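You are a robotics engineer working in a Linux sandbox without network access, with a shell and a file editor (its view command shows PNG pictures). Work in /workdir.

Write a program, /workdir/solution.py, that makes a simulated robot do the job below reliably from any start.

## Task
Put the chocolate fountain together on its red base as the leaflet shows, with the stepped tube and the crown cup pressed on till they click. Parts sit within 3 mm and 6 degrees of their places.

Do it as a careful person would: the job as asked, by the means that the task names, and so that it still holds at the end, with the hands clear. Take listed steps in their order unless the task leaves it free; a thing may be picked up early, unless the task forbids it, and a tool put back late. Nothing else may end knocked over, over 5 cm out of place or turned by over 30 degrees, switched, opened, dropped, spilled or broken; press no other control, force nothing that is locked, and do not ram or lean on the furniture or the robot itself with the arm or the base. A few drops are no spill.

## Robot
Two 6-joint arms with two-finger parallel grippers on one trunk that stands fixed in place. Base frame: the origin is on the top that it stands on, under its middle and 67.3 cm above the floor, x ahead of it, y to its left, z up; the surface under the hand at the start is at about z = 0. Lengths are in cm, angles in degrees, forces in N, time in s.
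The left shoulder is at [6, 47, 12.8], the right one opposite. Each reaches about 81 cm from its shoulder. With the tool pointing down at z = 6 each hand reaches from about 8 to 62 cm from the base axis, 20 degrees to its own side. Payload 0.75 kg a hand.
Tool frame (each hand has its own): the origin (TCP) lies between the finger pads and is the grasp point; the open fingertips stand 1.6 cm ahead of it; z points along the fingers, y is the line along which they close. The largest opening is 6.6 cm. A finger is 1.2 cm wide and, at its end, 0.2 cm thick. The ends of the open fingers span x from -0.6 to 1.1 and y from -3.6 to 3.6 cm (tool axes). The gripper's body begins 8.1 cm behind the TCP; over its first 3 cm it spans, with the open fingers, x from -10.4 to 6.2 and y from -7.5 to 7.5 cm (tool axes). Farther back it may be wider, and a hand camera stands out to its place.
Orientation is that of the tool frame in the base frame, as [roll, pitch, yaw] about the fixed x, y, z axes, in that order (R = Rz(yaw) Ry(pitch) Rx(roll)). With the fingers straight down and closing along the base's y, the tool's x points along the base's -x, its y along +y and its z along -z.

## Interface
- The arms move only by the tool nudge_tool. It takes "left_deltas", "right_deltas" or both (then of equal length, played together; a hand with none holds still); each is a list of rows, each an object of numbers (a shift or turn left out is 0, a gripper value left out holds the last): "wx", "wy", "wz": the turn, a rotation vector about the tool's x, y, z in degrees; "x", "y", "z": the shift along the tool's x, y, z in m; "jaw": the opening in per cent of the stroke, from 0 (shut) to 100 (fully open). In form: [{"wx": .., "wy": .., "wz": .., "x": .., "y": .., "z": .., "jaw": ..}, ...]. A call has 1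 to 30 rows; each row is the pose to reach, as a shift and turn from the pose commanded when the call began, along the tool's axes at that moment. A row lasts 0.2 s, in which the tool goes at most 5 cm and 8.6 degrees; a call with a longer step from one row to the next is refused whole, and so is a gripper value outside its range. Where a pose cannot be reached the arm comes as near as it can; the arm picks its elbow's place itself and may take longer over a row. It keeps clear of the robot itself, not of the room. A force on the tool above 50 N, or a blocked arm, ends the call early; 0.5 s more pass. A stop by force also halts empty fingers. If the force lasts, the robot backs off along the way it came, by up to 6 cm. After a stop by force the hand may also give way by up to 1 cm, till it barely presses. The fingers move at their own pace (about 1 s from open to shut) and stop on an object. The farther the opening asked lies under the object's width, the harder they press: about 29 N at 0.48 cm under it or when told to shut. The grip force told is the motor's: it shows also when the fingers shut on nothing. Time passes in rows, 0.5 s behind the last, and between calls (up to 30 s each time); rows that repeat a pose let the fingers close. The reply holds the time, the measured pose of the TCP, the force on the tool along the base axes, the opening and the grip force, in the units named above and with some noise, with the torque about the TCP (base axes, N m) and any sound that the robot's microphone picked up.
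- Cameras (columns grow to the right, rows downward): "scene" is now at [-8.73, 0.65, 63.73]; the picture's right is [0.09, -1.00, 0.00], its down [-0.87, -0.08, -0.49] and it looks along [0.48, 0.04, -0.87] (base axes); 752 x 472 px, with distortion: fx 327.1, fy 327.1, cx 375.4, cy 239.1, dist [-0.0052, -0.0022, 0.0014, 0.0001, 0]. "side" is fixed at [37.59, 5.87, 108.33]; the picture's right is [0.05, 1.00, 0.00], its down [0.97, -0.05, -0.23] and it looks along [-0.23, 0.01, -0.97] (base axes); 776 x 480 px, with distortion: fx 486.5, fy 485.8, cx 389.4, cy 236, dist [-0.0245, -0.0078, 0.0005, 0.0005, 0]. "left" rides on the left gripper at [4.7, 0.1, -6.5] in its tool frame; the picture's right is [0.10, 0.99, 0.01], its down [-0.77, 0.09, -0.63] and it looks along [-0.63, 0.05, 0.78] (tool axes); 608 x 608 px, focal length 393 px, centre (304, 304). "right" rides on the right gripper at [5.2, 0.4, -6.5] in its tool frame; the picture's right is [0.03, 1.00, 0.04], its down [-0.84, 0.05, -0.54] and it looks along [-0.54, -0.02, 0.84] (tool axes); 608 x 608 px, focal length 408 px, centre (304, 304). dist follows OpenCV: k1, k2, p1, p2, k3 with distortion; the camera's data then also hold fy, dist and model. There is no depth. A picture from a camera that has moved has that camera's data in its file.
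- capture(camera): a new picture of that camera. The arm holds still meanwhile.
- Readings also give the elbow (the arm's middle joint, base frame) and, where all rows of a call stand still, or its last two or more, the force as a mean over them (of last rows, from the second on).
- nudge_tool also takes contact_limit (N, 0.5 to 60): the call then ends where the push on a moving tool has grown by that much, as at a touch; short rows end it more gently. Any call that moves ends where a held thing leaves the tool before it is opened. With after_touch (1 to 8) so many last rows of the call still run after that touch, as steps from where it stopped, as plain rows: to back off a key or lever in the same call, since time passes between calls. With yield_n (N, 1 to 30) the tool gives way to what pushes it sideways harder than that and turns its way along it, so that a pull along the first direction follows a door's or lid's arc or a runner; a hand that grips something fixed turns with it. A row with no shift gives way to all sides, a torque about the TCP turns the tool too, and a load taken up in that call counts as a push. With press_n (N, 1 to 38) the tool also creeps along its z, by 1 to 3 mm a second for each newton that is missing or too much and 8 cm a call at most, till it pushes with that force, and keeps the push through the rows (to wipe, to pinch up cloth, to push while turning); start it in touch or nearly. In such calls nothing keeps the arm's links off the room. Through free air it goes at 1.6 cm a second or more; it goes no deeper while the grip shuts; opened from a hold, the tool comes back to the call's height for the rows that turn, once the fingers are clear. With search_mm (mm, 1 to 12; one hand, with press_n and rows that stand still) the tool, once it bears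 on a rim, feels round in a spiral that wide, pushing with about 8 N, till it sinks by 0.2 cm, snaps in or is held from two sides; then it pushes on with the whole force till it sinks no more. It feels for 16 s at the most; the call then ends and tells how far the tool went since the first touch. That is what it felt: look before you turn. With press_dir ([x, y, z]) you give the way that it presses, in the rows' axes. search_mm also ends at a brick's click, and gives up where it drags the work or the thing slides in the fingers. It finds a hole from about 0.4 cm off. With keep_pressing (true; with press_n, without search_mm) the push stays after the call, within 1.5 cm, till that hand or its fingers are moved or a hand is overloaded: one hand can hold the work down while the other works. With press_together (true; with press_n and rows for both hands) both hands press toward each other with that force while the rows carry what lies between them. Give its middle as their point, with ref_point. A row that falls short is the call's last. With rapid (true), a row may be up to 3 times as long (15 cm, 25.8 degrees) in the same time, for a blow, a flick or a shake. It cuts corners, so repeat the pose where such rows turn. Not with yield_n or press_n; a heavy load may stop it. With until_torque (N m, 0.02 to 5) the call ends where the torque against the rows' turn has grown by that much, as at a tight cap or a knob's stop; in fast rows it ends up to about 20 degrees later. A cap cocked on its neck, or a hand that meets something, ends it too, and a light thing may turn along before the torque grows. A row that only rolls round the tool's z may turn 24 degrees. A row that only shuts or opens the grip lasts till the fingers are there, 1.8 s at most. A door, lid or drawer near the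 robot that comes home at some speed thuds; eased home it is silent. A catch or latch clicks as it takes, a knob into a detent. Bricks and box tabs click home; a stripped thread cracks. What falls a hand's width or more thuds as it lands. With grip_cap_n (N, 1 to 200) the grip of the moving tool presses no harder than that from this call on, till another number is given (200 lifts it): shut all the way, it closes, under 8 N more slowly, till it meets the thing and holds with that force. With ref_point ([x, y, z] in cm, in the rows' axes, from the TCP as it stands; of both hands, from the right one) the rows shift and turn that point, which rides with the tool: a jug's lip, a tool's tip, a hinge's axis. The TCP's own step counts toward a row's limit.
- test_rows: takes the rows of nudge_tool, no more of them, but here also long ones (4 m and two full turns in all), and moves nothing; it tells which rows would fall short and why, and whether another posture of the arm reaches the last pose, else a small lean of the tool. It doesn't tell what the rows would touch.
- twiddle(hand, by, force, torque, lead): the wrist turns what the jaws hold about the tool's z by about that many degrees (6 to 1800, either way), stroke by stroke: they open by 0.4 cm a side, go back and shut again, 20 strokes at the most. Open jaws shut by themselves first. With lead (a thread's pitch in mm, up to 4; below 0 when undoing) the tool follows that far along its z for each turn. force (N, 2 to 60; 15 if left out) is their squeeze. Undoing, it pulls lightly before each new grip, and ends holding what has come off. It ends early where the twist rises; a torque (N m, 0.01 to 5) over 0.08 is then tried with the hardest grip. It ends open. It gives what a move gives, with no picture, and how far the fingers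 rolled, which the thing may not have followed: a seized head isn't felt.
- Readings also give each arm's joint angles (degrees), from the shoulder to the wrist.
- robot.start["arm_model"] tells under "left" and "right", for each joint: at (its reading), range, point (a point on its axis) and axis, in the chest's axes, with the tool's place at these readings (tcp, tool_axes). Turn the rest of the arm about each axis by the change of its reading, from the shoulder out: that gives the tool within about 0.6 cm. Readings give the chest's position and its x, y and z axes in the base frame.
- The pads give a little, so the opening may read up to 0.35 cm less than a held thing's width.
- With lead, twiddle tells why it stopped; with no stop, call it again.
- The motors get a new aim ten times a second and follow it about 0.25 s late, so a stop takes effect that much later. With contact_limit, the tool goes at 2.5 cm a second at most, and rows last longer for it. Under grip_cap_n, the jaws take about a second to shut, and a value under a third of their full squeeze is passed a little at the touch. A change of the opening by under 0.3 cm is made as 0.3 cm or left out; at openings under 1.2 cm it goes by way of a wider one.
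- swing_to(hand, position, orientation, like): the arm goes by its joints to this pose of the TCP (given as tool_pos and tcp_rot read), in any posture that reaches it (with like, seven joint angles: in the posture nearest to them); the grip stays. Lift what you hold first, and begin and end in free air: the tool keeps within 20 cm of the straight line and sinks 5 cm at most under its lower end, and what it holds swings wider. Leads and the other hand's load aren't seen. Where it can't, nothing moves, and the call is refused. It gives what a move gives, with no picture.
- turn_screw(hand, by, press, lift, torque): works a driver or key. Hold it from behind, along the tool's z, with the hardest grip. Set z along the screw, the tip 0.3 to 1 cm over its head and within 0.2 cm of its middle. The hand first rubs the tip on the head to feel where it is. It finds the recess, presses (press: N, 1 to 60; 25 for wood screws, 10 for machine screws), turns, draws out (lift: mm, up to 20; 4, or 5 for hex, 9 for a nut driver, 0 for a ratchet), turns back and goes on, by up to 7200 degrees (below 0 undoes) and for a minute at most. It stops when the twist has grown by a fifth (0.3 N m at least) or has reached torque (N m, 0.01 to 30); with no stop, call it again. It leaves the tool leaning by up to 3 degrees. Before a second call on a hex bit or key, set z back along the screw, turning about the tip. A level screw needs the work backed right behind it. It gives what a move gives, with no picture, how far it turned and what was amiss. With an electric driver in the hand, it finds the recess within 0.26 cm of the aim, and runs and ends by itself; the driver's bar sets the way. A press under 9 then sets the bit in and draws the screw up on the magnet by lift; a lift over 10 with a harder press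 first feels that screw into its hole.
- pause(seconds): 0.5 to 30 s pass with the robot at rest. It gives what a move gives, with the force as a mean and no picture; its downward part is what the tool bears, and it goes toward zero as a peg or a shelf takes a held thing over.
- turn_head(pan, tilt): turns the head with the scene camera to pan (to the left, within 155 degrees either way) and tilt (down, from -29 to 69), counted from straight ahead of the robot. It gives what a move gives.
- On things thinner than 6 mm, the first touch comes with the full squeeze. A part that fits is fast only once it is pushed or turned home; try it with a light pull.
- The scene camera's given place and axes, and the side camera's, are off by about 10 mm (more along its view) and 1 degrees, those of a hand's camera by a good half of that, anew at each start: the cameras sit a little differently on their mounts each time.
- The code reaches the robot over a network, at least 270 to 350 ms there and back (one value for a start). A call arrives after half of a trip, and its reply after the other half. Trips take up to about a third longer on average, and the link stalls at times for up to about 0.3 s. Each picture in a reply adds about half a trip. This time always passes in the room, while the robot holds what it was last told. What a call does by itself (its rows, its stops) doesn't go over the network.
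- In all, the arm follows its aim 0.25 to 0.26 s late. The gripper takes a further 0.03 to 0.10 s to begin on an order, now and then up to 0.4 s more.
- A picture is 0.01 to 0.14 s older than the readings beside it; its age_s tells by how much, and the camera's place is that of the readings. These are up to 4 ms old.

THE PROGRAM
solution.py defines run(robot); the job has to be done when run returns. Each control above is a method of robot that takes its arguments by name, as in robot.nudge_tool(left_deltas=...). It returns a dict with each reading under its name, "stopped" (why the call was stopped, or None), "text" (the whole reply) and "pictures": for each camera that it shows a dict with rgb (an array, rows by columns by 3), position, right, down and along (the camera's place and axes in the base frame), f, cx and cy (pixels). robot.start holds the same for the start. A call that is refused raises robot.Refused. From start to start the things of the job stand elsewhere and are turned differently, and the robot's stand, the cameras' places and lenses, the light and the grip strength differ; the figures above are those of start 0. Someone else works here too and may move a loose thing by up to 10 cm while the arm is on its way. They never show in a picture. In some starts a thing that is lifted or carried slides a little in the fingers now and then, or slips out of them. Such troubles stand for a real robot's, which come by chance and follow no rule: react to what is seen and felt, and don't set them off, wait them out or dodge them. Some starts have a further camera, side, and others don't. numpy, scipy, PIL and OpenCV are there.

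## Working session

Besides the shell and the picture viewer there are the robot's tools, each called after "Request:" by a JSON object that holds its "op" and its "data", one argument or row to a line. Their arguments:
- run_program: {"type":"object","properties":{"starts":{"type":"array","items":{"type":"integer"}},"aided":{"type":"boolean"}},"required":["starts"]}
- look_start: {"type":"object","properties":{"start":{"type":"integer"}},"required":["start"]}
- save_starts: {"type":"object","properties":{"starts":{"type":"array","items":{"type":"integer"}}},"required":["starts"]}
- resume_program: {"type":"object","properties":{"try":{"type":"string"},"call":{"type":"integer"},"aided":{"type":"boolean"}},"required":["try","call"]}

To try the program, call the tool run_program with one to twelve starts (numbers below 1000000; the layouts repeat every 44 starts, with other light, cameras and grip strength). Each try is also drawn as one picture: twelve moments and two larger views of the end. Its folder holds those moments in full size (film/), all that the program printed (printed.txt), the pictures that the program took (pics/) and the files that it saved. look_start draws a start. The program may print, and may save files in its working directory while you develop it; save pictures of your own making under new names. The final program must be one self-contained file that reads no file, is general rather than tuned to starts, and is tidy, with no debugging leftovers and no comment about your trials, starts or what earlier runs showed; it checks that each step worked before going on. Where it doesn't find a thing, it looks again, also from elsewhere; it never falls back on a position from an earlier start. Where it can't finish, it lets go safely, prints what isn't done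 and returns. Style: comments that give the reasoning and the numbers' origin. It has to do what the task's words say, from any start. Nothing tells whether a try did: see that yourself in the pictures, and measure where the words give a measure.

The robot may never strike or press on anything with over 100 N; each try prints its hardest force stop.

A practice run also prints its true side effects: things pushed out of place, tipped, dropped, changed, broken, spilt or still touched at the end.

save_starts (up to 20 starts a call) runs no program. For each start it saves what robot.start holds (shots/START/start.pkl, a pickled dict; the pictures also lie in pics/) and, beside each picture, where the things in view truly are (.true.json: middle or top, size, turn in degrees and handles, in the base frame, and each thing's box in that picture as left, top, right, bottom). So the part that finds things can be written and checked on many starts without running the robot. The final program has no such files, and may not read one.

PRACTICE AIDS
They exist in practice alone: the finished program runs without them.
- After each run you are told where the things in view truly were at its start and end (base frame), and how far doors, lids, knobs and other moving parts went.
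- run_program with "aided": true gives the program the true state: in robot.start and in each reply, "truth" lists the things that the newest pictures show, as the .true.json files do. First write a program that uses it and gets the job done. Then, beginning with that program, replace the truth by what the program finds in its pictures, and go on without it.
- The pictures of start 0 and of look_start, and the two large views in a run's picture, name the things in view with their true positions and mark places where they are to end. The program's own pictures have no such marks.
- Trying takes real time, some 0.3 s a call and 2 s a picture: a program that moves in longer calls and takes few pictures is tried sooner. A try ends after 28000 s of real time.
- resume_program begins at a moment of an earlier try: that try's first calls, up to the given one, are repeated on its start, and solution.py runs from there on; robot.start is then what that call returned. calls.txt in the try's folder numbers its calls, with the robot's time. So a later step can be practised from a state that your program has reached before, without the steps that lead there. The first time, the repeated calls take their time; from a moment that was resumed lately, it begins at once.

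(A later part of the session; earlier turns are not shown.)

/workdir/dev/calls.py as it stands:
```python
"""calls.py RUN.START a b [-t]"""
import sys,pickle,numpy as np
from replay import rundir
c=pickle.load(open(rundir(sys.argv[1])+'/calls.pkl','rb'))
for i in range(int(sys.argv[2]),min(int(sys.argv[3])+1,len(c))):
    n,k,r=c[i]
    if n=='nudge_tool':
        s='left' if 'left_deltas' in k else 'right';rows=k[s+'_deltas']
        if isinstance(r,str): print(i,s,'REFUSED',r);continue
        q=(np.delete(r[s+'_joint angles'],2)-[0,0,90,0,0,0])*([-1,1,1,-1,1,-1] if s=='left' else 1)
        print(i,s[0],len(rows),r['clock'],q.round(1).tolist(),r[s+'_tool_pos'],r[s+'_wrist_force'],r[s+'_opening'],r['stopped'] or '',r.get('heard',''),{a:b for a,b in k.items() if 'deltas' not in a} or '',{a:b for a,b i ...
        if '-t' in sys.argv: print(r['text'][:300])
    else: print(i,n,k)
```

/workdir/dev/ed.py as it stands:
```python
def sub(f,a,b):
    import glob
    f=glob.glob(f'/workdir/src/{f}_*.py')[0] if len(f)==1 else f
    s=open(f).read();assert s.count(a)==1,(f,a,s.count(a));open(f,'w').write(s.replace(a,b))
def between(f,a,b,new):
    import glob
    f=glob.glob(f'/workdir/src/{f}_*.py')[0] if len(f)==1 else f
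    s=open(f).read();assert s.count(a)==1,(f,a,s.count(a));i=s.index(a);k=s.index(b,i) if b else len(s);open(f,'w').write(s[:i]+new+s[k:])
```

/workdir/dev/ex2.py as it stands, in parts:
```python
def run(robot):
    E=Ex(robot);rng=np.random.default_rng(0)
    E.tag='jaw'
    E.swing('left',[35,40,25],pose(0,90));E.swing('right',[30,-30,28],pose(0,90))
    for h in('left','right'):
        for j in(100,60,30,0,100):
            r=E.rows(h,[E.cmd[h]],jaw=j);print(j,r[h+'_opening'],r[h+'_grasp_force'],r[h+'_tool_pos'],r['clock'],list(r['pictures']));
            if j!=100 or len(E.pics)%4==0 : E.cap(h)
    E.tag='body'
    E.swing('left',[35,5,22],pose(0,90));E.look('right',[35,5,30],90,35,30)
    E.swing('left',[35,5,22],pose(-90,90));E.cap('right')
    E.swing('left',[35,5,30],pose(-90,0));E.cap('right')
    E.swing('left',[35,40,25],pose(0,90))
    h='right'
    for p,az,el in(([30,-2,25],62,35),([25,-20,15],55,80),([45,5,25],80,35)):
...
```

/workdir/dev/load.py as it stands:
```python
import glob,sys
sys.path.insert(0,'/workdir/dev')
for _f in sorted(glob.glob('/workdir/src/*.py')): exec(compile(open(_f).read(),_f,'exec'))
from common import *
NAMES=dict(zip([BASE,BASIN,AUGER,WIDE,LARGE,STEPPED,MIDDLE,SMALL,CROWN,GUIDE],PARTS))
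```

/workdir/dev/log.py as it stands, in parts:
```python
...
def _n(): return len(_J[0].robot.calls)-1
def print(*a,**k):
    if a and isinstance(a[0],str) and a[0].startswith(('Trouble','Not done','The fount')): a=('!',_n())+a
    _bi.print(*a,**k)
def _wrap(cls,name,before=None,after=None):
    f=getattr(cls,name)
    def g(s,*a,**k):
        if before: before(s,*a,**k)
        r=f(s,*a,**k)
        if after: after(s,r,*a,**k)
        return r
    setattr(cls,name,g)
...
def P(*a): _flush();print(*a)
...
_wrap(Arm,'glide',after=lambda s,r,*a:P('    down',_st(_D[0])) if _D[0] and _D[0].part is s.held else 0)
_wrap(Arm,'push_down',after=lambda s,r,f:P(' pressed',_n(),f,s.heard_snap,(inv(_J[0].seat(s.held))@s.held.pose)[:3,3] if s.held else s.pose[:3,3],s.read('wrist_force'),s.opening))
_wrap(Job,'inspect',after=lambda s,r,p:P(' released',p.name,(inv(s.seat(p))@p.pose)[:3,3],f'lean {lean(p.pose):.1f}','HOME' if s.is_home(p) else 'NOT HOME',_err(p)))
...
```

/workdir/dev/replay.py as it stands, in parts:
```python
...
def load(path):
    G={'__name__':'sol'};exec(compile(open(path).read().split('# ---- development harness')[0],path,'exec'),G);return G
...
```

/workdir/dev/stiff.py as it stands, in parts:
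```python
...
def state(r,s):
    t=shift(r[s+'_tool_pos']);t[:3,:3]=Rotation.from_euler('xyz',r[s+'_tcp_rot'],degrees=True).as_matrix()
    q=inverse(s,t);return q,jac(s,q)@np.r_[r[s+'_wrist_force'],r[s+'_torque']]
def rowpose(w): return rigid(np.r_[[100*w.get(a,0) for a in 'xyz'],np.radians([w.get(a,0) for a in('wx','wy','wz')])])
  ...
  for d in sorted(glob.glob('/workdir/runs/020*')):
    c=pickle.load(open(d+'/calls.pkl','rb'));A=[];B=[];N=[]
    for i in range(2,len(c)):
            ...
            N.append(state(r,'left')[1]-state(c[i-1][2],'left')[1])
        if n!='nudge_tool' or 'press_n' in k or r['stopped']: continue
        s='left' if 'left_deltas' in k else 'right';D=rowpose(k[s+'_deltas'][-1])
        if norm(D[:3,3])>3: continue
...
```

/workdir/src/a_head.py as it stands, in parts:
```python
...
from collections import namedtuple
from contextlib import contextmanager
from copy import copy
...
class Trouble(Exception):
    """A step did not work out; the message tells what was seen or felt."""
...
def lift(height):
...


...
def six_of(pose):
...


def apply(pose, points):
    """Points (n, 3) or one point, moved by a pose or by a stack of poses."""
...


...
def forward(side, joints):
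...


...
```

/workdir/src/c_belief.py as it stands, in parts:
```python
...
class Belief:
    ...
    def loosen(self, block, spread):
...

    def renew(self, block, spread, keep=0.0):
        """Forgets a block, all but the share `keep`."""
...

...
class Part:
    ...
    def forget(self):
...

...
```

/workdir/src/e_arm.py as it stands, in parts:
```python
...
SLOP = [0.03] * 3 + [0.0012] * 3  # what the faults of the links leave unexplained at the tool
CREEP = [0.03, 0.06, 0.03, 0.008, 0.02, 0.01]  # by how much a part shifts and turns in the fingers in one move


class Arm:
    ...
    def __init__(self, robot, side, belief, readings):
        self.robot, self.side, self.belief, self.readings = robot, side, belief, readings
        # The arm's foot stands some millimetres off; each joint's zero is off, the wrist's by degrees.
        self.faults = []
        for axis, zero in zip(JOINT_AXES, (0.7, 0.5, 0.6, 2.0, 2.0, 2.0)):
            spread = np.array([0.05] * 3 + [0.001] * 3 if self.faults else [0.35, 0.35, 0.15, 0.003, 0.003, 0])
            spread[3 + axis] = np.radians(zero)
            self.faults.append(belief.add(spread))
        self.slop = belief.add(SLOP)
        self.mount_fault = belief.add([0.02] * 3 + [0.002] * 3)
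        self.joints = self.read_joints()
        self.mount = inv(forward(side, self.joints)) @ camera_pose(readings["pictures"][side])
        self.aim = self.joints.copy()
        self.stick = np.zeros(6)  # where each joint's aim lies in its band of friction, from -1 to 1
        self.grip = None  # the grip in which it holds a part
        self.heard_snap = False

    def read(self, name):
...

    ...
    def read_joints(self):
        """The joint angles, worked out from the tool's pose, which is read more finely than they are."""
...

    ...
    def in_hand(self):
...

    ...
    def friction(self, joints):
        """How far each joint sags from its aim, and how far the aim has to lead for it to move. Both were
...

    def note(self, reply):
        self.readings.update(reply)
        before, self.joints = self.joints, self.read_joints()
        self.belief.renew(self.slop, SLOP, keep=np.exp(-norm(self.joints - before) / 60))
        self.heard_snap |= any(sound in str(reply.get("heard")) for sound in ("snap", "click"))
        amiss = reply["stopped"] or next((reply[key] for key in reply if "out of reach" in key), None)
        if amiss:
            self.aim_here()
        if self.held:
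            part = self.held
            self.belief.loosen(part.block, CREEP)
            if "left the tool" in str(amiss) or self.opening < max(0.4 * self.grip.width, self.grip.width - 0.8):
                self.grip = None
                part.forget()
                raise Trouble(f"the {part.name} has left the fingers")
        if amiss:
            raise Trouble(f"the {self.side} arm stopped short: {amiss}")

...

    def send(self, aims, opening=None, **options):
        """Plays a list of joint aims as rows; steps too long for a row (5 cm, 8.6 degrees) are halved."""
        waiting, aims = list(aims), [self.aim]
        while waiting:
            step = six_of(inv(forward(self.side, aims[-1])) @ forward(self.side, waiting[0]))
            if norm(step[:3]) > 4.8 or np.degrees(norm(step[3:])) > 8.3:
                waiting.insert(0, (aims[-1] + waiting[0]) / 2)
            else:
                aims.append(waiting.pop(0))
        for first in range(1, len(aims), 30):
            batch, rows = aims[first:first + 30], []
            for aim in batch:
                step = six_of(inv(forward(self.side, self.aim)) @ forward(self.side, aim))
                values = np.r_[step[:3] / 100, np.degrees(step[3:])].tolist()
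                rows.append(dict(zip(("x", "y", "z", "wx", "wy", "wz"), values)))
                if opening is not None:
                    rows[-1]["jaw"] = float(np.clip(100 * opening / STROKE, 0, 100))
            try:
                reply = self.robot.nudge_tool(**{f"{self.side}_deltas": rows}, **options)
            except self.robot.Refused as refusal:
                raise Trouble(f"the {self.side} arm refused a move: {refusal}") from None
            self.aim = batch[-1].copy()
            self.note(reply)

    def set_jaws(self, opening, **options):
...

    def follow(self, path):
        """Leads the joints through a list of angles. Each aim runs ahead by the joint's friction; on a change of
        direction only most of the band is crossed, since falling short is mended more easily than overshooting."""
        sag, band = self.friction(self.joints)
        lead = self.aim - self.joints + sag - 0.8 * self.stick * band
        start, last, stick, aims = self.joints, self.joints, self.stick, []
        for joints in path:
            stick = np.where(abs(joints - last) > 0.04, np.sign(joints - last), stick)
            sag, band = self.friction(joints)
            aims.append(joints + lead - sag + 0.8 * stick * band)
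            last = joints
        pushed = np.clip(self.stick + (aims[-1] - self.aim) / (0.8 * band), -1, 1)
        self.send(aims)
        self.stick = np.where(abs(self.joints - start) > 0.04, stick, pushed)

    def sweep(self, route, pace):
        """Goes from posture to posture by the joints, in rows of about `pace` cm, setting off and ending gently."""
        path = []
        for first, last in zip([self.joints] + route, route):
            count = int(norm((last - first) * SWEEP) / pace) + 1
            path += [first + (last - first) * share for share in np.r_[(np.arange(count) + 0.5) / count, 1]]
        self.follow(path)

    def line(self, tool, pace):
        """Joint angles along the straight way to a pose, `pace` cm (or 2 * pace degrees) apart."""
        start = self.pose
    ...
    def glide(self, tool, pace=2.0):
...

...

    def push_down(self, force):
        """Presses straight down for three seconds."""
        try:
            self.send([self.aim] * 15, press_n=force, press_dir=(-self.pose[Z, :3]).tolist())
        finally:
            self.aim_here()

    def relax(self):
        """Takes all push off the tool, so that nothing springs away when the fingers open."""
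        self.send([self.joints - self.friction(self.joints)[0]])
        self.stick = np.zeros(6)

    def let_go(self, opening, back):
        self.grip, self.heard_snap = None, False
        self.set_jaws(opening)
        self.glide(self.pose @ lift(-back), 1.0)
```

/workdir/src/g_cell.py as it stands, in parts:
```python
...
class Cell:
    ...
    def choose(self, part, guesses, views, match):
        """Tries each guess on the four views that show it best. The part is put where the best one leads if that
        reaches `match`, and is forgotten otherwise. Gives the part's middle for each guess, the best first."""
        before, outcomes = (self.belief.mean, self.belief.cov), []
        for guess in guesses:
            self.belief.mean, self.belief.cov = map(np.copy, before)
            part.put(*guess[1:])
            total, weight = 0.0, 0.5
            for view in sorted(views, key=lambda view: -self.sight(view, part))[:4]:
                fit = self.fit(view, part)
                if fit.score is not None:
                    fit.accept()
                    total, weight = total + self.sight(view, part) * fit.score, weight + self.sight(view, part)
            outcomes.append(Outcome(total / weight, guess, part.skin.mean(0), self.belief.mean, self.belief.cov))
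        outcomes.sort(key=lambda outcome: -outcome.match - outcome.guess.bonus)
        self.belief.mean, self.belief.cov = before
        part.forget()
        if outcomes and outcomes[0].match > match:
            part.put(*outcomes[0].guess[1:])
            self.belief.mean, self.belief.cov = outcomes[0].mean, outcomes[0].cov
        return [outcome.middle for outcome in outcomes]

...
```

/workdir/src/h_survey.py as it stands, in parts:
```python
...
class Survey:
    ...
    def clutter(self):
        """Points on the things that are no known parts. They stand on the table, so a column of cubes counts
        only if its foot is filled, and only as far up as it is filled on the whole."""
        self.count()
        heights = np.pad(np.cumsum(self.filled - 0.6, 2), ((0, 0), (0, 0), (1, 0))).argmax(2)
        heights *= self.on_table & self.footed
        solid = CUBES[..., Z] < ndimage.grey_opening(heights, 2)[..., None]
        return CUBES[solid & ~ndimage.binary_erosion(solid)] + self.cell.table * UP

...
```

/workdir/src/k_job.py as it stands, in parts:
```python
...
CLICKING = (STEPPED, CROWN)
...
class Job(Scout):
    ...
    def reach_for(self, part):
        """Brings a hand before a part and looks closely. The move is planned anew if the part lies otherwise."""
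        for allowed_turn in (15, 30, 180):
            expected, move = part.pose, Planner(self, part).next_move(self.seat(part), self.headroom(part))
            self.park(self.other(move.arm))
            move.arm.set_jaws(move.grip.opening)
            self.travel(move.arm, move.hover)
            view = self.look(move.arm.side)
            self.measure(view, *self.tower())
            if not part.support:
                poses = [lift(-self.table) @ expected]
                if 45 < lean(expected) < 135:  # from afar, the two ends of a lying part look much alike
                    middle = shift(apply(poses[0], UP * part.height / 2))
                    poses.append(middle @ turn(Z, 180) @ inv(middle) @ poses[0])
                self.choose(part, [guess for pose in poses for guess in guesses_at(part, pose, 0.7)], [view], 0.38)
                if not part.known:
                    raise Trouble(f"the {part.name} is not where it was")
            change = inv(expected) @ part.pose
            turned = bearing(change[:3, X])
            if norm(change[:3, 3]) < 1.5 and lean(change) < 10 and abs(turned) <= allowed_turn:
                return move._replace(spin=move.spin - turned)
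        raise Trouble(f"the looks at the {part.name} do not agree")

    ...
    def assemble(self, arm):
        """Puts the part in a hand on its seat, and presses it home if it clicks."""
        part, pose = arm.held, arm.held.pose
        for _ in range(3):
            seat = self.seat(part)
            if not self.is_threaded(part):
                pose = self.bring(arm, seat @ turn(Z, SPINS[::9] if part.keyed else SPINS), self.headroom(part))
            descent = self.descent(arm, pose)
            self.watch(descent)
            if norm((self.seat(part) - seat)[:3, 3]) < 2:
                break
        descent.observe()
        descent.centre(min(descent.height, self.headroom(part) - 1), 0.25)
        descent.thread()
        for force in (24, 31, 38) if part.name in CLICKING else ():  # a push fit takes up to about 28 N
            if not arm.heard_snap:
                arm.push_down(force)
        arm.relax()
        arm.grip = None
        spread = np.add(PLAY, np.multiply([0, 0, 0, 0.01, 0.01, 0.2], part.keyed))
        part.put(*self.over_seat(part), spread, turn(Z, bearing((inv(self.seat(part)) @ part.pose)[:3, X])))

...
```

```bash
cd /workdir/dev && python3 calls.py 20.8 702 709 | cut -c1-330; for s in 0 5 7 18 35 8; do python3 calls.py 20.$s 1 2000 | grep "out of reach" | cut -c1-330 | head -4; done
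```

```text
702 l 2 1286.7 [-70.8, 24.9, -27.4, 31.7, 49.5, -42.2] [33.84, -8.45, 26.44] [2.3, -6.6, 3.8] 1.82    
703 capture {'camera': 'left'}
704 capture {'camera': 'right'}
705 l 2 1289.3 [-70.7, 24.9, -27.2, 31.7, 49.3, -43.7] [33.85, -8.48, 26.39] [-0.9, 3.5, 21.0] 1.82    
706 l 1 1291.2 [-70.7, 24.9, -27.3, 32.0, 49.4, -43.9] [33.88, -8.45, 26.44] [1.0, -0.4, 0.7] 4.03    {'left hand out of reach, approached as far as the arm can': "row 1 (row 1: the arm can't take that pose from this posture; short by 0.0 cm and 6.0 degrees)"}
707 l 30 1298.2 [-7.4, -29.4, 6.0, 3.7, 85.0, -4.6] [33.39, 44.74, 36.26] [2.4, -0.3, 2.4] 4.03  thud  
708 l 3 1299.8 [-2.2, -34.2, 7.8, 1.3, 89.1, -1.1] [30.08, 46.51, 36.56] [3.3, 0.2, 2.0] 4.03    
709 r 16 1304.0 [-3.2, -30.1, -4.3, 3.9, 99.1, -2.9] [29.39, -46.97, 40.7] [0.3, 0.2, -2.6] 6.61    
429 r 1 749.1 [82.7, 11.0, 11.2, -64.8, 60.5, 100.4] [27.42, -3.73, 19.24] [0.1, 1.2, 0.2] 6.5    {'right hand out of reach, approached as far as the arm can': "row 1 (row 1: the arm can't take that pose from this posture; short by 0.0 cm and 4.0 degrees)"}
685 r 1 1120.8 [64.5, -6.2, 11.0, -8.0, 36.5, 7.5] [28.0, -4.76, 27.62] [0.8, 0.8, 0.0] 4.18    {'right hand out of reach, approached as far as the arm can': "row 1 (row 1: the arm can't take that pose from this posture; short by 0.0 cm and 3.0 degrees)"}
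479 r 1 898.1 [49.1, 22.1, 17.7, 91.4, 86.7, -129.5] [17.81, -2.9, 18.81] [-0.7, -0.1, -0.3] 5.3    {'right hand out of reach, approached as far as the arm can': "row 1 (row 1: the arm can't take that pose from this posture; short by 0.0 cm and 3.0 degrees)"}
488 r 3 926.2 [61.6, 5.8, 51.0, -26.6, 75.9, 161.5] [20.07, -39.18, 3.42] [0.5, 1.5, 1.8] 6.12    {'right hand out of reach, approached as far as the arm can': "row 3 (row 3: the arm would meet the robot's body; short by 0.7 cm and 0.0 degrees)"}
496 r 3 936.0 [61.9, 5.2, 50.8, -26.2, 76.6, 161.1] [19.95, -39.1, 3.68] [0.2, 1.1, 2.9] 6.12    {'right hand out of reach, approached as far as the arm can': "row 3 (row 3: the arm would meet the robot's body; short by 1.0 cm and 0.0 degrees)"}
504 r 3 945.9 [61.9, 5.2, 50.8, -26.1, 76.5, 161.0] [19.92, -39.06, 3.65] [0.4, 1.3, 1.8] 6.12    {'right hand out of reach, approached as far as the arm can': "row 3 (row 3: the arm would meet the robot's body; short by 1.0 cm and 0.0 degrees)"}
706 l 1 1291.2 [-70.7, 24.9, -27.3, 32.0, 49.4, -43.9] [33.88, -8.45, 26.44] [1.0, -0.4, 0.7] 4.03    {'left hand out of reach, approached as far as the arm can': "row 1 (row 1: the arm can't take that pose from this posture; short by 0.0 cm and 6.0 degrees)"}
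```

```bash
cd /workdir/dev && cat > rel.py <<'E'
from stiff import *
import sys
for d in sorted(glob.glob(f'/workdir/runs/{sys.argv[1]}*')):
    c=pickle.load(open(d+'/calls.pkl','rb'))
    for i in range(2,len(c)-1):
        n,k,r=c[i]
        if n!='nudge_tool' or isinstance(r,str): continue
        s='left' if 'left_deltas' in k else 'right';p=c[i-1]
        if 'jaw' in k[s+'_deltas'][0] and s+'_deltas' in p[1] and p[2][s+'_grasp_force']>10:
            D=six_of(rowpose(p[1][s+'_deltas'][-1]))
            print(d[-7:],i,s[0],'relax',round(norm(D[:3]),1),np.degrees(D[3:]).round(1),'F',p[2][s+'_wrist_force'],'T',round(norm(p[2][s+'_torque']),2),'->',r[s+'_wrist_force'],'moved',np.subtract(r[s+'_tool_pos'],p[2][s+'_tool_pos']).round(1),p[2][s+'_opening'],round(r['clock']-p[2]['clock'],1),'MSG' if any('out of' in x for x in r) else '')
E
python3 rel.py 020 | cut -c1-190 | grep -v "start18\|start7"
```

```text
_start0 126 r relax 1.6 [-1.6  1.5 -1.3] F [-0.8, -1.1, -0.3] T 0.26 -> [0.1, 3.0, 0.0] moved [0.2 0.2 0. ] 2.86 1.3 
_start0 187 r relax 1.0 [-0.1 -1.2  0.1] F [-0.1, 1.0, -1.0] T 0.14 -> [0.0, 0.9, -1.8] moved [0. 0. 0.] 0.58 1.4 
_start0 267 r relax 1.4 [ 1.  -0.3 -0.7] F [-0.5, -0.5, -0.9] T 0.07 -> [0.5, -0.3, -2.0] moved [ 0.  -0.1 -0.1] 3.54 1.4 
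_start0 324 l relax 1.5 [ 0.8 -1.5 -1.2] F [-0.3, -2.8, -1.1] T 0.05 -> [-0.6, -2.2, -1.7] moved [ 0.  -0.1  0.1] 4.42 1.4 
_start0 391 r relax 0.0 [0. 0. 0.] F [-1.9, -9.1, 32.2] T 0.37 -> [-1.1, -2.8, 28.7] moved [-0.3  0.  -0.8] 3.23 1.4 
_start0 477 r relax 5.1 [ 2.4  5.5 -0.3] F [-1.9, -7.4, 37.2] T 0.61 -> [-1.6, -1.0, 31.0] moved [-0.3  0.2 -0.1] 4.05 1.2 
_start0 534 r relax 5.1 [ 3.1  5.4 -1.3] F [-2.5, -4.2, 34.4] T 0.37 -> [-1.3, 0.5, 34.2] moved [ 0.1  0.1 -0.2] 3.64 1.4 
_start0 598 l relax 0.0 [0. 0. 0.] F [-0.2, 1.1, 25.1] T 0.54 -> [-0.1, -0.1, 1.3] moved [-0.3  0.2 -2.6] 4.59 1.2 
_start0 654 l relax 3.0 [-1.8  3.4  0.4] F [-2.2, -0.7, 20.3] T 0.21 -> [-0.8, -1.6, 18.5] moved [-0.1 -0.1 -0.8] 1.9 5.8 
_start0 739 l relax 2.9 [-0.5  3.7 -1.6] F [0.5, 0.0, 19.1] T 0.3 -> [-0.3, -1.4, 18.7] moved [-0.1 -0.1 -0.5] 1.9 5.7 
_start2 107 r relax 1.4 [1.5 1.6 0.5] F [-0.9, -1.2, -3.7] T 0.1 -> [0.8, 0.8, -0.6] moved [0.1 0.1 0.3] 3.27 1.3 
start28 101 l relax 2.0 [2.4 1.  0.9] F [-2.0, 1.4, -3.8] T 0.08 -> [0.3, -0.3, -1.2] moved [ 0.  -0.1  0.1] 2.78 1.4 
start28 126 r relax 27.6 [-42.9   6.3 -39.8] F [0.2, 0.1, -1.2] T 0.13 -> [-0.3, -0.6, -0.9] moved [ 0.  0. -0.] 0.0 1.4 
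start35 156 l relax 0.9 [ 0.6 -1.7 -0. ] F [0.6, -1.4, 2.6] T 0.4 -> [0.7, -1.2, -0.1] moved [ 0.2  0.  -0. ] 2.69 1.5 
start35 223 r relax 1.1 [ 1.  -0.9 -1.4] F [-0.6, 1.9, -1.0] T 0.24 -> [0.6, 0.4, -0.4] moved [ 0.  -0.  -0.1] 0.54 1.5 
start35 302 r relax 1.7 [ 1.2 -1.  -0.7] F [-1.2, 0.5, -0.8] T 0.17 -> [-0.3, 0.5, -0.7] moved [ 0.1  0.  -0. ] 3.4 1.5 
start35 359 l relax 1.0 [-1.1  1.   1.7] F [-0.2, -0.3, 0.5] T 0.15 -> [0.2, 0.4, -1.5] moved [ 0.   0.  -0.1] 4.15 1.3 
start35 377 r relax 20.5 [ -7.9 -56.9 -58.4] F [-0.1, 0.9, -1.7] T 0.13 -> [-0.3, -1.0, 0.1] moved [0. 0. 0.] 0.0 1.6 
start35 479 r relax 0.0 [0. 0. 0.] F [-1.3, -6.7, 24.8] T 0.38 -> [-0.7, -0.1, -0.3] moved [ 0. -0. -0.] 3.03 2.1 MSG
_start5 99 l relax 1.9 [-1.6  1.1 -0. ] F [-0.3, 0.1, -4.8] T 0.11 -> [0.8, -0.2, -1.8] moved [ 0.  -0.1  0. ] 3.04 1.5 
_start5 146 r relax 1.5 [-1.1 -0.7  1.1] F [0.8, 1.1, -2.0] T 0.08 -> [0.4, 0.7, -1.8] moved [-0.1  0.1  0. ] 0.61 1.4 
_start5 240 l relax 2.0 [-0.6 -1.2  1.5] F [-0.5, -0.5, -2.2] T 0.09 -> [0.5, -2.1, -2.1] moved [ 0.  -0.   0.1] 3.76 1.3 
_start5 296 l relax 0.5 [ 0.9 -0.4 -0.6] F [0.3, -1.8, -2.6] T 0.08 -> [0.3, -3.0, -1.8] moved [ 0.  -0.   0.1] 4.6 1.3 
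_start5 361 r relax 0.0 [0. 0. 0.] F [-2.3, -4.6, 24.8] T 0.39 -> [0.8, 1.0, 0.2] moved [-0.  -0.2 -2.7] 3.34 1.4 
_start5 429 r relax 3.0 [ 0.5  0.8 -1.1] F [-4.3, -4.3, 22.2] T 0.43 -> [0.1, 1.2, 0.2] moved [-0.  0.  0.] 4.22 1.7 MSG
_start5 479 l relax 1.8 [ 1.4 -1.  -1.1] F [0.5, -4.0, -0.9] T 0.07 -> [1.4, -4.0, -0.9] moved [-0.  -0.   0.2] 3.8 1.4 
_start5 526 r relax 0.0 [0. 0. 0.] F [-0.6, 1.5, 14.4] T 0.16 -> [-0.5, 0.1, -0.7] moved [-0.  0.  0.] 4.33 2.1 
_start5 582 l relax 0.5 [ 0.4 -0.6 -0.2] F [0.9, -2.5, -0.8] T 0.1 -> [1.0, -4.4, 1.1] moved [0.  0.1 0.2] 1.98 1.4 
_start5 614 r relax 1.3 [0.1 2.1 0.3] F [-1.2, -1.8, 10.5] T 0.34 -> [0.9, -0.2, -0.3] moved [0. 0. 0.] 1.98 2.3 
_start5 685 r relax 1.2 [-0.3  1.9  0.4] F [-2.2, -3.3, 10.8] T 0.24 -> [0.8, 0.8, 0.0] moved [ 0. -0.  0.] 1.98 2.3 MSG
_start8 187 l relax 1.7 [-0.7  1.4  0.3] F [-0.8, 0.6, -4.3] T 0.08 -> [-0.7, 0.4, -1.3] moved [ 0.1 -0.1  0.1] 2.8 1.4 
_start8 243 r relax 1.4 [-1.4 -0.3  1.3] F [-0.2, -1.1, -2.2] T 0.13 -> [1.2, 0.7, -1.5] moved [0. 0. 0.] 0.56 1.6 
_start8 319 l relax 2.1 [-0.7 -1.3  1.8] F [1.3, -2.7, -1.8] T 0.04 -> [0.9, -3.1, -2.1] moved [0. 0. 0.] 3.47 1.3 
_start8 378 l relax 2.4 [ 0.5 -2.3 -1.4] F [-0.3, -3.7, -2.0] T 0.07 -> [0.5, -2.8, -1.7] moved [ 0.  -0.   0.1] 4.2 1.5 
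_start8 458 l relax 0.0 [0. 0. 0.] F [-5.6, 9.5, 31.9] T 0.66 -> [0.8, 2.1, 27.1] moved [ 0.9  0.3 -0.7] 3.11 1.5 
_start8 525 r relax 1.5 [-0.9 -1.   1.2] F [-0.4, -0.4, -3.1] T 0.13 -> [-0.7, -0.1, -2.0] moved [-0.  0.  0.] 3.86 1.3 
_start8 578 r relax 1.5 [ 1.1 -0.7 -1.3] F [-0.2, 0.0, -2.5] T 0.05 -> [-0.8, -0.2, -1.8] moved [0. 0. 0.] 3.53 1.5 
_start8 649 l relax 0.0 [0. 0. 0.] F [-0.1, 0.4, 22.7] T 0.39 -> [0.6, -0.1, 1.3] moved [-0.2  0.  -3.9] 4.42 1.3 
_start8 706 l relax 5.2 [-1.1  5.7 -0.8] F [-0.9, 3.5, 21.0] T 0.21 -> [1.0, -0.4, 0.7] moved [0.  0.  0.1] 1.82 1.9 MSG
```

```bash
cd /workdir && python3 - <<'E'
import sys;sys.path.insert(0,'dev')
from ed import *
sub('e','''by how much a part shifts and turns in the fingers in one move
''','''by how much a part shifts and turns in the fingers in one move
GIVE = np.array([0.25, 0.25, 0.25, 0.7, 0.3, 7.0])  # measured degrees by which each joint yields to 1 N m
''')
sub('e','''        self.aim = self.joints.copy()
''','''        self.aim = self.joints - self.friction(self.joints)[0]  # rows count from the robot's aim, which it doesn't tell
''')
between('e','    def note(self, reply):','    def send(','''    def lead(self):
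        """How far each joint's aim lies beyond what sag and friction take up. This is what pushes on things."""
        sag, band = self.friction(self.joints)
        return self.aim - self.joints + sag - 0.8 * self.stick * band

    def note(self, reply):
        self.readings.update(reply)
        before, self.joints = self.joints, self.read_joints()
        self.belief.renew(self.slop, SLOP, keep=np.exp(-norm(self.joints - before) / 60))
        self.heard_snap |= any(sound in str(reply.get("heard")) for sound in ("snap", "click"))
        amiss = reply["stopped"] or next((reply[key] for key in reply if "out of reach" in key), None)
        if amiss:  # the robot then aims at where the arm stands
            self.aim, self.stick = self.joints.copy(), np.zeros(6)
        if self.held:
            part = self.held
            self.belief.loosen(part.block, CREEP)
            if "left the tool" in str(amiss) or self.opening < max(0.4 * self.grip.width, self.grip.width - 0.8):
                self.grip = None
                part.forget()
                raise Trouble(f"the {part.name} has left the fingers")
        if amiss:
            raise Trouble(f"the {self.side} arm stopped short: {amiss}")

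''')
sub('e','''        sag, band = self.friction(self.joints)
        lead = self.aim - self.joints + sag - 0.8 * self.stick * band
        start, last, stick, aims = self.joints, self.joints, self.stick, []
''','''        start, last, lead, stick, aims = self.joints, self.joints, self.lead(), self.stick, []
''')
sub('e','''        self.follow(path)

    def line''','''        self.follow(path)
        self.aim -= self.lead() / 3  # in free air nothing is pushed, so a lead shows that the aim is reckoned wrong

    def line''')
between('e','    def push_down(','    def relax(','''    def press_home(self):
        """Presses the held part straight down, ever harder, until it clicks. Each joint's aim is moved by just as
        much as that joint yields to the force, so the hand stays where it is and doesn't push the tower sideways."""
        heights = apply(forward(self.side, self.joints + 0.01 * np.eye(7, 6)), self.in_hand[:3, 3])[:, Z]
        levers = (heights[6] - heights[:6]) / np.radians(0.01) / 100
        for _ in range(12):
            # A push fit takes up to about 28 N, and the robot stops at 50.
            if self.heard_snap or self.read("wrist_force")[Z] > 38:
                break
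            self.send([self.aim + 5 * GIVE * levers] * 2)

''')
between('e','    def let_go(',None,'''    def let_go(self, opening, back):
        """Opens the fingers and draws them back. Opened under load, the robot eases the arm and tells of that."""
        self.grip, self.heard_snap = None, False
        with suppress(Trouble):
            self.set_jaws(opening)
        self.glide(self.pose @ lift(-back), 1.0)


''')
sub('a','from contextlib import contextmanager','from contextlib import contextmanager, suppress')
sub('k','''        for force in (24, 31, 38) if part.name in CLICKING else ():  # a push fit takes up to about 28 N
            if not arm.heard_snap:
                arm.push_down(force)
''','''        if part.name in CLICKING:
            arm.press_home()
''')
sub('dev/log.py',"""_wrap(Arm,'push_down',after=lambda s,r,f:P(' pressed',_n(),f,s.heard_snap""","""_wrap(Arm,'press_home',after=lambda s,r:P(' pressed',_n(),s.heard_snap""")
E
grep -v "down\|^   #.* #" runs/020_start2/log.txt | sed -n '1,14p;48,100p' | cut -c1-220
```

```text
   # 5 l
   # 6 r
  find auger 48 0.45 False [[56.0, -33.0, 9.0], [34.0, 37.0, 7.0], [-12.0, -13.0, 9.0]]
 aimed right True [18. -6.  7.  0. 72. -1.] [-19.  -4.  19.]
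 aimed left True [ -42.   22.  -39.  -41.   45. -136.] [-12.  37.  40.]
  find auger 54 0.3 True [[56.0, -33.0, 9.0], [54.0, 46.0, 7.0], [-12.0, -13.0, 7.0]]
surveyed 54 size [1.04 0.9 ] table -0.16 cpu 61
    base [ 24.82 -12.58   4.37] 0   ERR [0. 0. 0.] t0
    basin [ 62.99 -12.99   1.91] 0   ERR [-0.03  0.18  0.04] t0
    auger [ 56.17 -33.42   9.59] 0   ERR [-0.05  0.16  0.12] t0 yaw -4 key 37
    wide tube [ 21.92 -35.39   3.99] 0   ERR [-0.01 -0.01  0.01] t0
    large tier [16.54 15.53  1.56] 0   ERR [-0.18  0.    0.08] t0
    stepped tube [52.58 -0.74  1.76] 94   ERR [-0.04  0.14 -0.02] t93
    middle tier [39.61 16.23  1.41] 0   ERR [-0.11  0.11  0.04] t0
 seen [0.03 0.12 0.32] lean 0.7 F [-3.5 -7.   9.6] hand [ 0.1  -0.03  0.15  0.46  3.27]  ERR [0.02 0.03 0.34] t0
   # 109 l base 0.50 basi 0.70 basi 0.74
   # 110 r base 0.84 basi 0.71 basi 0.80
 released basin [ 0.04  0.09 -0.05] lean 1.3 HOME  ERR [ 0.06  0.11 -0.04] t0
== auger 110 right 45 ease 0.81 [  2.   1.  12.  38.  46. -58.]  cpu 65
! 114 Trouble: the auger is not where it was.
   # 114 r auge 0.59 auge 0.47 auge 0.40 auge 0.43 auge 0.44 auge 0.53
  find auger 156 0.45 False [[56.0, -33.0, 9.0], [25.0, -11.0, 14.0], [34.0, 37.0, 7.0]]
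 aimed right True [18. -6.  7.  1. 73. -1.] [-19.  -4.  19.]
 aimed left True [ -42.   22.  -40.  -41.   46. -136.] [-12.  37.  40.]
  find auger 162 0.3 True [[56.0, -33.0, 9.0], [25.0, -11.0, 13.0], [53.0, 46.0, 7.0]]
surveyed 162 size [1.04 0.9 ] table -0.07 cpu 123
    base [ 24.77 -12.55   4.48] 0   ERR [0. 0. 0.] t0
    basin [ 24.78 -12.44   8.09] 0 tower  ERR [0.01 0.11 0.01] t0
    auger [ 56.11 -33.36   9.64] 0   ERR [-0.06  0.19  0.06] t0 yaw -2 key 37
    wide tube [ 21.87 -35.27   4.07] 0   ERR [ 0.    0.08 -0.01] t0
    large tier [16.52 15.55  1.64] 0   ERR [-0.15 -0.    0.06] t0
    stepped tube [52.49 -0.71  1.86] 94   ERR [-0.07  0.14 -0.02] t93
    middle tier [39.55 16.24  1.49] 0   ERR [-0.12  0.09  0.01] t0
    small tier [15.34 30.97  1.37] 0   ERR [-0.13  0.02 -0.01] t0
    crown cup [ 28.54 -28.48   1.19] 0   ERR [-0.03  0.07  0.01] t0
    auger guide [33.78 37.36  1.83] 0   ERR [-0.19  0.1   0.05] t0
== auger 162 right 45 ease 0.81 [  2.   2.  11.  39.  47. -59.]  cpu 123
! 165 Trouble: the auger is not where it was.
   # 165 r auge 0.65 auge 0.46 auge 0.42 auge 0.46 auge 0.48 auge 0.57
  find auger 208 0.45 False [[56.0, -33.0, 9.0], [25.0, -10.0, 15.0], [34.0, 37.0, 7.0]]
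 aimed right True [18. -6.  7.  1. 73. -1.] [-19.  -4.  19.]
 aimed left True [ -41.   22.  -40.  -41.   46. -136.] [-12.  37.  40.]
  find auger 214 0.3 True [[56.0, -33.0, 9.0], [25.0, -10.0, 14.0], [54.0, 46.0, 7.0]]
surveyed 214 size [1.04 0.9 ] table -0.07 cpu 179
    base [ 24.76 -12.54   4.48] 0   ERR [0. 0. 0.] t0
    basin [ 24.77 -12.44   8.1 ] 0 tower  ERR [0.   0.1  0.02] t0
    auger [ 56.11 -33.36   9.6 ] 0   ERR [-0.05  0.19  0.02] t0 yaw -11 key 37
    wide tube [ 21.86 -35.28   4.07] 0   ERR [-0.    0.07 -0.01] t0
    large tier [16.49 15.54  1.64] 0   ERR [-0.17 -0.01  0.06] t0
    stepped tube [52.48 -0.7   1.86] 94   ERR [-0.09  0.14 -0.01] t93
    middle tier [39.53 16.25  1.49] 0   ERR [-0.13  0.09  0.01] t0
    small tier [15.32 30.96  1.37] 0   ERR [-0.15  0.01 -0.01] t0
    crown cup [ 28.52 -28.49   1.19] 0   ERR [-0.04  0.06  0.01] t0
    auger guide [33.74 37.35  1.82] 0   ERR [-0.22  0.1   0.05] t0
== auger 214 right 45 ease 0.80 [ -4.  12.  -3.  45.  67. -81.]  cpu 179
! 217 Trouble: the auger is not where it was.
   # 217 r auge 0.56 auge 0.40 auge 0.31 auge 0.33 auge 0.40 auge 0.48
  find auger 259 0.45 False [[56.0, -33.0, 9.0], [34.0, 37.0, 7.0], [25.0, -10.0, 14.0]]
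 aimed right True [18. -6.  7.  1. 73. -1.] [-19.  -4.  19.]
 aimed left True [ -42.   21.  -39.  -41.   45. -135.] [-12.  37.  40.]
  find auger 265 0.3 True [[56.0, -33.0, 9.0], [25.0, -10.0, 14.0], [54.0, 46.0, 7.0]]
surveyed 265 size [1.04 0.9 ] table -0.08 cpu 232
    base [ 24.76 -12.55   4.47] 0   ERR [0. 0. 0.] t0
    basin [ 24.76 -12.45   8.09] 0 tower  ERR [-0.    0.1   0.03] t0
    auger [ 56.12 -33.37   9.65] 0   ERR [-0.04  0.18  0.08] t0 yaw -3 key 37
    wide tube [ 21.86 -35.28   4.06] 0   ERR [ 0.    0.06 -0.01] t0
    large tier [16.48 15.54  1.63] 0   ERR [-0.18 -0.01  0.06] t0
```

```bash
cd /workdir && python3 - <<'E'
import sys;sys.path.insert(0,'dev')
from ed import *
sub('g','''            total, weight = 0.0, 0.5
''','''            total, weight = 0.0, 0.5 if len(views) > 1 else 1e-9  # of many views, poor sights alone prove little
''')
sub('k','[view], 0.38)','[view], 0.4)')
E
for s in 8 35; do grep -A1 "not where\|^    basin" runs/020_start$s/log.txt | cut -c1-160 | head -9; done; grep -B7 -A5 "not before" runs/020_start7/log.txt | cut -c1-200 | head -40; grep "^!" runs/020_start7/log.txt | cut -c1-200
```

```text
    basin [25.48 30.43  1.32] 0   ERR [-0.25 -0.11  0.  ] t0
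    auger [ 49.43 -27.91   9.04] 0   ERR [ 0.11  0.15 -0.07] t0 yaw -7 key -31
--
! 69 Trouble: the basin is not where it was.
   # 69 l basi 0.09
--
    basin [18.06 30.28  1.28] 0   ERR [-0.26 -0.2   0.01] t0
    auger [ 49.43 -28.     9.  ] 0   ERR [ 0.11  0.13 -0.07] t0 yaw -8 key -31
    basin [45.51 14.38  1.82] 0   ERR [-0.13  0.09  0.01] t0
    auger [ 46.11 -41.57   9.31] 0   ERR [0.16 0.13 0.1 ] t0 yaw 1 key -12
--
! 56 Trouble: the basin is not where it was.
   # 56 l basi 0.05
--
    basin [40.46 12.62  1.69] 0   ERR [-0.09  0.02  0.  ] t0
    auger [ 45.97 -41.62   9.1 ] 0   ERR [0.02 0.08 0.01] t0 yaw -19 key -12
--
   # 651 l midd 0.70 smal 0.75 crow 0.66
 seen [ 0.01 -0.08  0.3 ] lean 0.4 F [-2.8 -6.1  0.9] hand [ 0.06  0.02 -0.07 -0.28  1.09]  ERR [-0.11 -0.11 -0.16] t1
   # 655 l midd -0.05 smal -0.09 crow 0.00 guid 0.03 guid 0.60
   # 656 r smal 0.08 crow 0.01 guid 0.02 guid 0.63
 released auger guide [-0.47  0.29 -0.55] lean 7.4 NOT HOME  ERR [ 4.33  2.2  -1.13] t12
== auger guide 656 left 50 ease 0.62 [-57.  -0.  -8.   3.  62. -16.]  cpu 94
   # 660 l smal 0.67 crow 0.06 guid 0.05
! 662 Trouble: the auger guide is not before the fingers.
   # 662 l guid 0.08 guid 0.10
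  find auger guide 707 0.45 False [[46.0, -27.0, 0.0], [34.0, 4.0, 25.0], [82.0, 12.0, 1.0]]
 aimed right True [ 18.  20. -16.   5.  99.  -1.] [-6. -6. 24.]
 aimed left True [ -37.   15.  -30.  -40.   57. -133.] [-3. 35. 45.]
  find auger guide 713 0.42 False [[45.0, -24.0, 0.0], [34.0, 3.0, 24.0], [82.0, 12.0, 1.0]]
! 662 Trouble: the auger guide is not before the fingers.
! 786 Trouble: the auger guide is nowhere to be seen.
! 788 Not done: auger guide.
```

```bash
cd /workdir/dev && python3 calls.py 20.35 481 490 | cut -c1-150; ls ../runs/020_start35/ ../runs/020_start35/film; python3 replay.py 20.35 484 486 487 -r -s0.8; python3 - <<'E'
import cv2
a=cv2.imread('/workdir/v/m.png');b=cv2.imread('/workdir/shots/35/pics/000_scene.png');print(a.shape,b.shape)
import numpy as np
b=cv2.resize(b[200:472,450:752],None,fx=a.shape[0]/272,fy=a.shape[0]/272)
cv2.imwrite('/workdir/v/m.png',np.hstack([a,b[:a.shape[0]]]))
E
```

```text
481 r 1 904.5 [49.1, 22.1, 17.7, 91.3, 86.7, -129.5] [17.8, -2.91, 18.79] [-0.4, -0.3, -0.5] 6.12    
482 r 30 911.7 [51.9, 5.9, 24.1, 58.1, 87.4, -48.3] [11.49, -12.53, 17.48] [0.5, 0.1, 1.1] 6.12    
483 r 30 918.5 [63.8, 10.3, 37.6, 3.9, 84.2, 96.8] [12.74, -30.29, 4.22] [2.1, 3.8, -0.6] 6.12    
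484 r 14 922.1 [66.9, 8.5, 45.1, -21.5, 79.5, 162.3] [18.71, -35.51, 3.65] [0.5, 3.1, -1.9] 6.12    
485 capture {'camera': 'right'}
486 r 3 924.1 [63.5, 4.6, 49.0, -24.5, 79.2, 160.7] [19.5, -38.1, 4.45] [1.0, 2.8, -0.9] 6.12    
487 capture {'camera': 'right'}
488 r 3 926.2 [61.6, 5.8, 51.0, -26.6, 75.9, 161.5] [20.07, -39.18, 3.42] [0.5, 1.5, 1.8] 6.12    {'right hand out of reach, approached as far as the 
489 r 1 927.2 [61.6, 5.8, 51.0, -26.6, 75.9, 161.5] [20.07, -39.18, 3.41] [-0.9, 0.9, 0.9] 6.12    
490 r 7 929.5 [67.1, 4.0, 42.4, -22.2, 87.3, 160.0] [19.18, -35.18, 7.16] [-0.3, -0.6, -2.2] 6.12    
../runs/020_start35/:
calls.pkl
calls.txt
extra.pkl
film
film.png
log.txt
pics
printed.txt
solution.py

../runs/020_start35/film:
00_0s.png
01_50s.png
02_81s.png
03_139s.png
04_204s.png
05_262s.png
06_337s.png
07_469s.png
08_654s.png
09_805s.png
10_854s.png
11_996s.png
(486, 486, 3) (472, 752, 3)
```

```bash
cd /workdir/dev && python3 replay.py 20.35 485 487 -r -s0.8; python3 - <<'E'
import cv2
a=cv2.imread('/workdir/v/m.png');b=cv2.imread('/workdir/shots/35/pics/000_scene.png')
import numpy as np
b=cv2.resize(b[150:422,480:752],None,fx=a.shape[0]/272,fy=a.shape[0]/272)
cv2.imwrite('/workdir/v/m.png',np.hstack([a,b[:a.shape[0]]]))
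E
```

```text
(no output)
```

View /workdir/v/m.png

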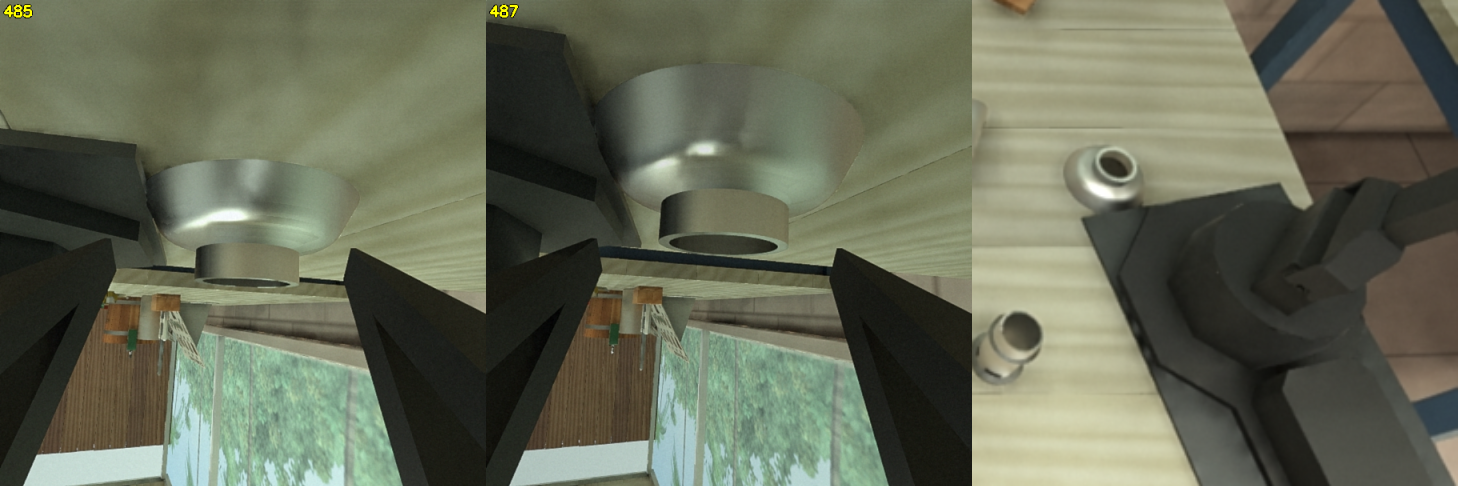

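```bash
cd /workdir/dev && cat > slips.py <<'E'
import pickle,glob,sys,numpy as np
for d in sorted(glob.glob('/workdir/runs/'+(sys.argv[1] if len(sys.argv)>1 else '')+'*')):
    try: c=pickle.load(open(d+'/calls.pkl','rb'))
    except Exception: continue
    g=None;ng=0
    for i,(n,k,r) in enumerate(c):
        if n!='nudge_tool' or isinstance(r,str): continue
        s='left' if 'left_deltas' in k else 'right'
        if k[s+'_deltas'][0].get('jaw')==0: g=r;ng+=1
        if 'left the tool' in str(r['stopped']) and g: print(d[14:],i,'grip#',ng,'w',g[s+'_opening'],'dt',round(r['clock']-g['clock'],1),'from',g[s+'_tool_pos'],'at',r[s+'_tool_pos'],'dist',round(np.linalg.norm(np.subtract(g[s+'_tool_pos'],r[s+'_tool_pos']))),r.get('heard'))
E
python3 slips.py
```

```text
012_start35 146 grip# 3 w 3.4 dt 3.2 from [5.98, -23.52, 8.08] at [5.75, -23.74, 16.2] dist 8 None
020_start18 180 grip# 3 w 3.67 dt 2.6 from [43.98, 5.3, 8.14] at [44.06, 5.31, 12.21] dist 4 None
020_start18 596 grip# 8 w 3.67 dt 63.6 from [29.04, -13.71, 3.08] at [30.44, -2.38, 23.63] dist 24 thud, thud, thud
020_start28 125 grip# 2 w 0.57 dt 6.6 from [43.71, -43.47, 16.16] at [42.12, -25.69, 24.42] dist 20 None
020_start35 376 grip# 5 w 3.09 dt 8.1 from [27.72, -27.04, 2.23] at [27.93, -18.27, 14.25] dist 15 None
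```

```bash
cd /workdir && cat dev/dry.py dev/par.sh dev/common.py; grep -n "^!\|^==\|^    auger" runs/020_start28/log.txt | cut -c1-170 | head; grep -n "^!\|^==\|^    auger g" runs/020_start0/log.txt | cut -c1-170 | sed -n '10,22p'
```

```text
"""dry run with perfect kinematics and stubbed vision"""
from load import *
exec(open('dev/aid.py').read())
import time,traceback
class Bot:
    class Refused(Exception): pass
    def __init__(s,st): s.start=st;s.rows=0;s.n=0
Arm.friction=lambda s,j:(np.zeros(6),np.full(6,1e-6))
def send(s,aims,opening=None,**o):
    s.robot.n+=1;s.robot.rows+=len(aims)
    new=aims[-1].copy()
    if s.held and opening is None:
        old=s.joints;s.joints=new
        if s.held.skin[:,Z].min()<J.table-.05: new=old
    s.aim=new.copy();s.joints=new.copy()
    if opening is not None: s.readings[s.side+'_opening']=opening or W[0]-.1
    if o.get('press_n'): s.heard_snap=True
Arm.send=send
Cell.look=lambda s,c:None
Cell.measure=lambda s,v,*p:list(p)
Cell.track=lambda *a:True
Cell.choose=lambda *a:None
Scout.track_tower=lambda *a:True
W=[0];out=[]
nm=Planner.next_move
def next_move(s,*a):
    m=nm(s,*a);W[0]=m.grip.width;out.append(f'| {m.arm.side[0]}{m.grip.slope} {m.ease:.2f}'+('' if m.spot is None else ' RELAY'));return m
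Planner.next_move=next_move
ac=Cell.aim_camera
def aim(s,arm,room,t,d,sl,lk):
    r=ac(s,arm,room,t,d,sl,lk);p=s.belief.pose(arm.camera_chain())[:3,3]
    (not r or norm(p-t)>27 or lk(p[None])[0]<.9) and out.append(f'({norm(p-t):.0f} {np.degrees(np.arcsin((p-t)[2]/norm(p-t))):.0f} {float(lk(p[None])[0]):.1f})' if r else '(NOVIEW)');return r
Cell.aim_camera=aim
for s in map(int,sys.argv[1:]):
    J=Job(Bot(start(s)));from_truth(J,truth(s));out.clear();t0=time.time()
    for a in J.arms.values(): a.joints=PARKED.copy();a.aim=PARKED.copy()
    try: list(J.close_looks(apply(J.parts[BASE].pose,10*UP),16,80))
    except Trouble as t: out.append(f'!!{t}'[:16])
    for n in SEATS:
        p=J.parts[n]
        for k in range(3):
            if p.known and not J.is_home(p):
                try: J.attempt(p)
                except Trouble as t: out.append(f'!!{t}'[:16])
        if not J.is_home(p): out.append('| ?' if not p.known else 'FAIL');p.put(*J.over_seat(p),np.zeros(6))
    print(s,*out,J.robot.n,J.robot.rows,round(time.time()-t0),flush=True)
#!/bin/bash
# par.sh script args...: splits args over two processes
export OMP_NUM_THREADS=1 OPENBLAS_NUM_THREADS=1
s=$1;shift;n=$(( ($#+1)/2 ))
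python3 $s "${@:1:$n}" > /tmp/a.txt 2>&1 & python3 $s "${@:$((n+1))}" > /tmp/b.txt 2>&1; wait; cat /tmp/a.txt /tmp/b.txt
import json,glob,pickle,numpy as np
np.set_printoptions(precision=3,suppress=True,linewidth=200)
PARTS=['fountain base','steel basin','auger','wide tower tube','large tier','stepped tower tube','middle tier','small tier','crown cup','auger guide']
def truth(s):
    th={}
    for f in glob.glob(f'/workdir/shots/{s}/pics/*.true.json'):
        for t in json.load(open(f))['things']: th[t['name']]=t
    return th
def start(s): return pickle.load(open(f'/workdir/shots/{s}/start.pkl','rb'))
10:    auger [ 43.96 -44.03   8.94] 0   ERR [-0.09 -0.05 -0.04] t0 yaw -21 key 0
17:    auger guide [22.89 41.13  1.26] 0   ERR [0.05 0.01 0.08] t0
21:== basin 61 left 105 ease 0.71 [ -64.  -10.   44.  -18.   50. -103.]  cpu 61
60:== auger 104 right 45 ease 0.75 [ 29.  19. -11. -38. 106. 120.]  cpu 64
62:== auger 110 right 45 ease 0.77 [ 28. -21.  36. -45.  54.  74.]  cpu 65
64:== auger 113 right 45 ease 0.76 [ 32.  10.   1. -41.  97. 113.]  cpu 65
72:! 125 Trouble: the auger has left the fingers.
80:    auger [ 40.43 -12.59   0.39] 90   ERR [-0.09 -0.08 -0.01] t90 yaw -1 key -3
87:    auger guide [22.9  41.11  1.26] 0   ERR [0.08 0.03 0.06] t0
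88:! 178 Trouble: neither arm gets at the auger.
472:== auger guide 601 left 50 ease 0.57 [ -80.  -10.   50.   30.   80. -144.]  cpu 76
516:! 657 Trouble: the auger guide is not seen on its seat.
532:    auger guide [14.84  1.1  25.96] 2 tower  ERR [-0.06  0.   -0.06] t0
533:== auger guide 708 left 50 ease 0.77 [-81. -13.   5.   4.  56.  -6.]  cpu 92
562:== auger guide 742 right 50 ease 0.62 [ 95.  18. -38. -30.  97.  61.]  cpu 94
564:! 749 Trouble: the auger guide is not before the fingers.
576:    auger guide [31.13 11.73  1.18] 85   ERR [-0.05 -0.26 -0.15] t95
577:! 795 Trouble: neither arm gets at the auger guide.
578:! 795 Trouble: neither arm gets at the auger guide.
579:! 795 Trouble: neither arm gets at the auger guide.
580:! 795 Trouble: neither arm gets at the auger guide.
581:! 795 Trouble: the auger guide does not get home.
582:! 795 Not done: auger guide.
```

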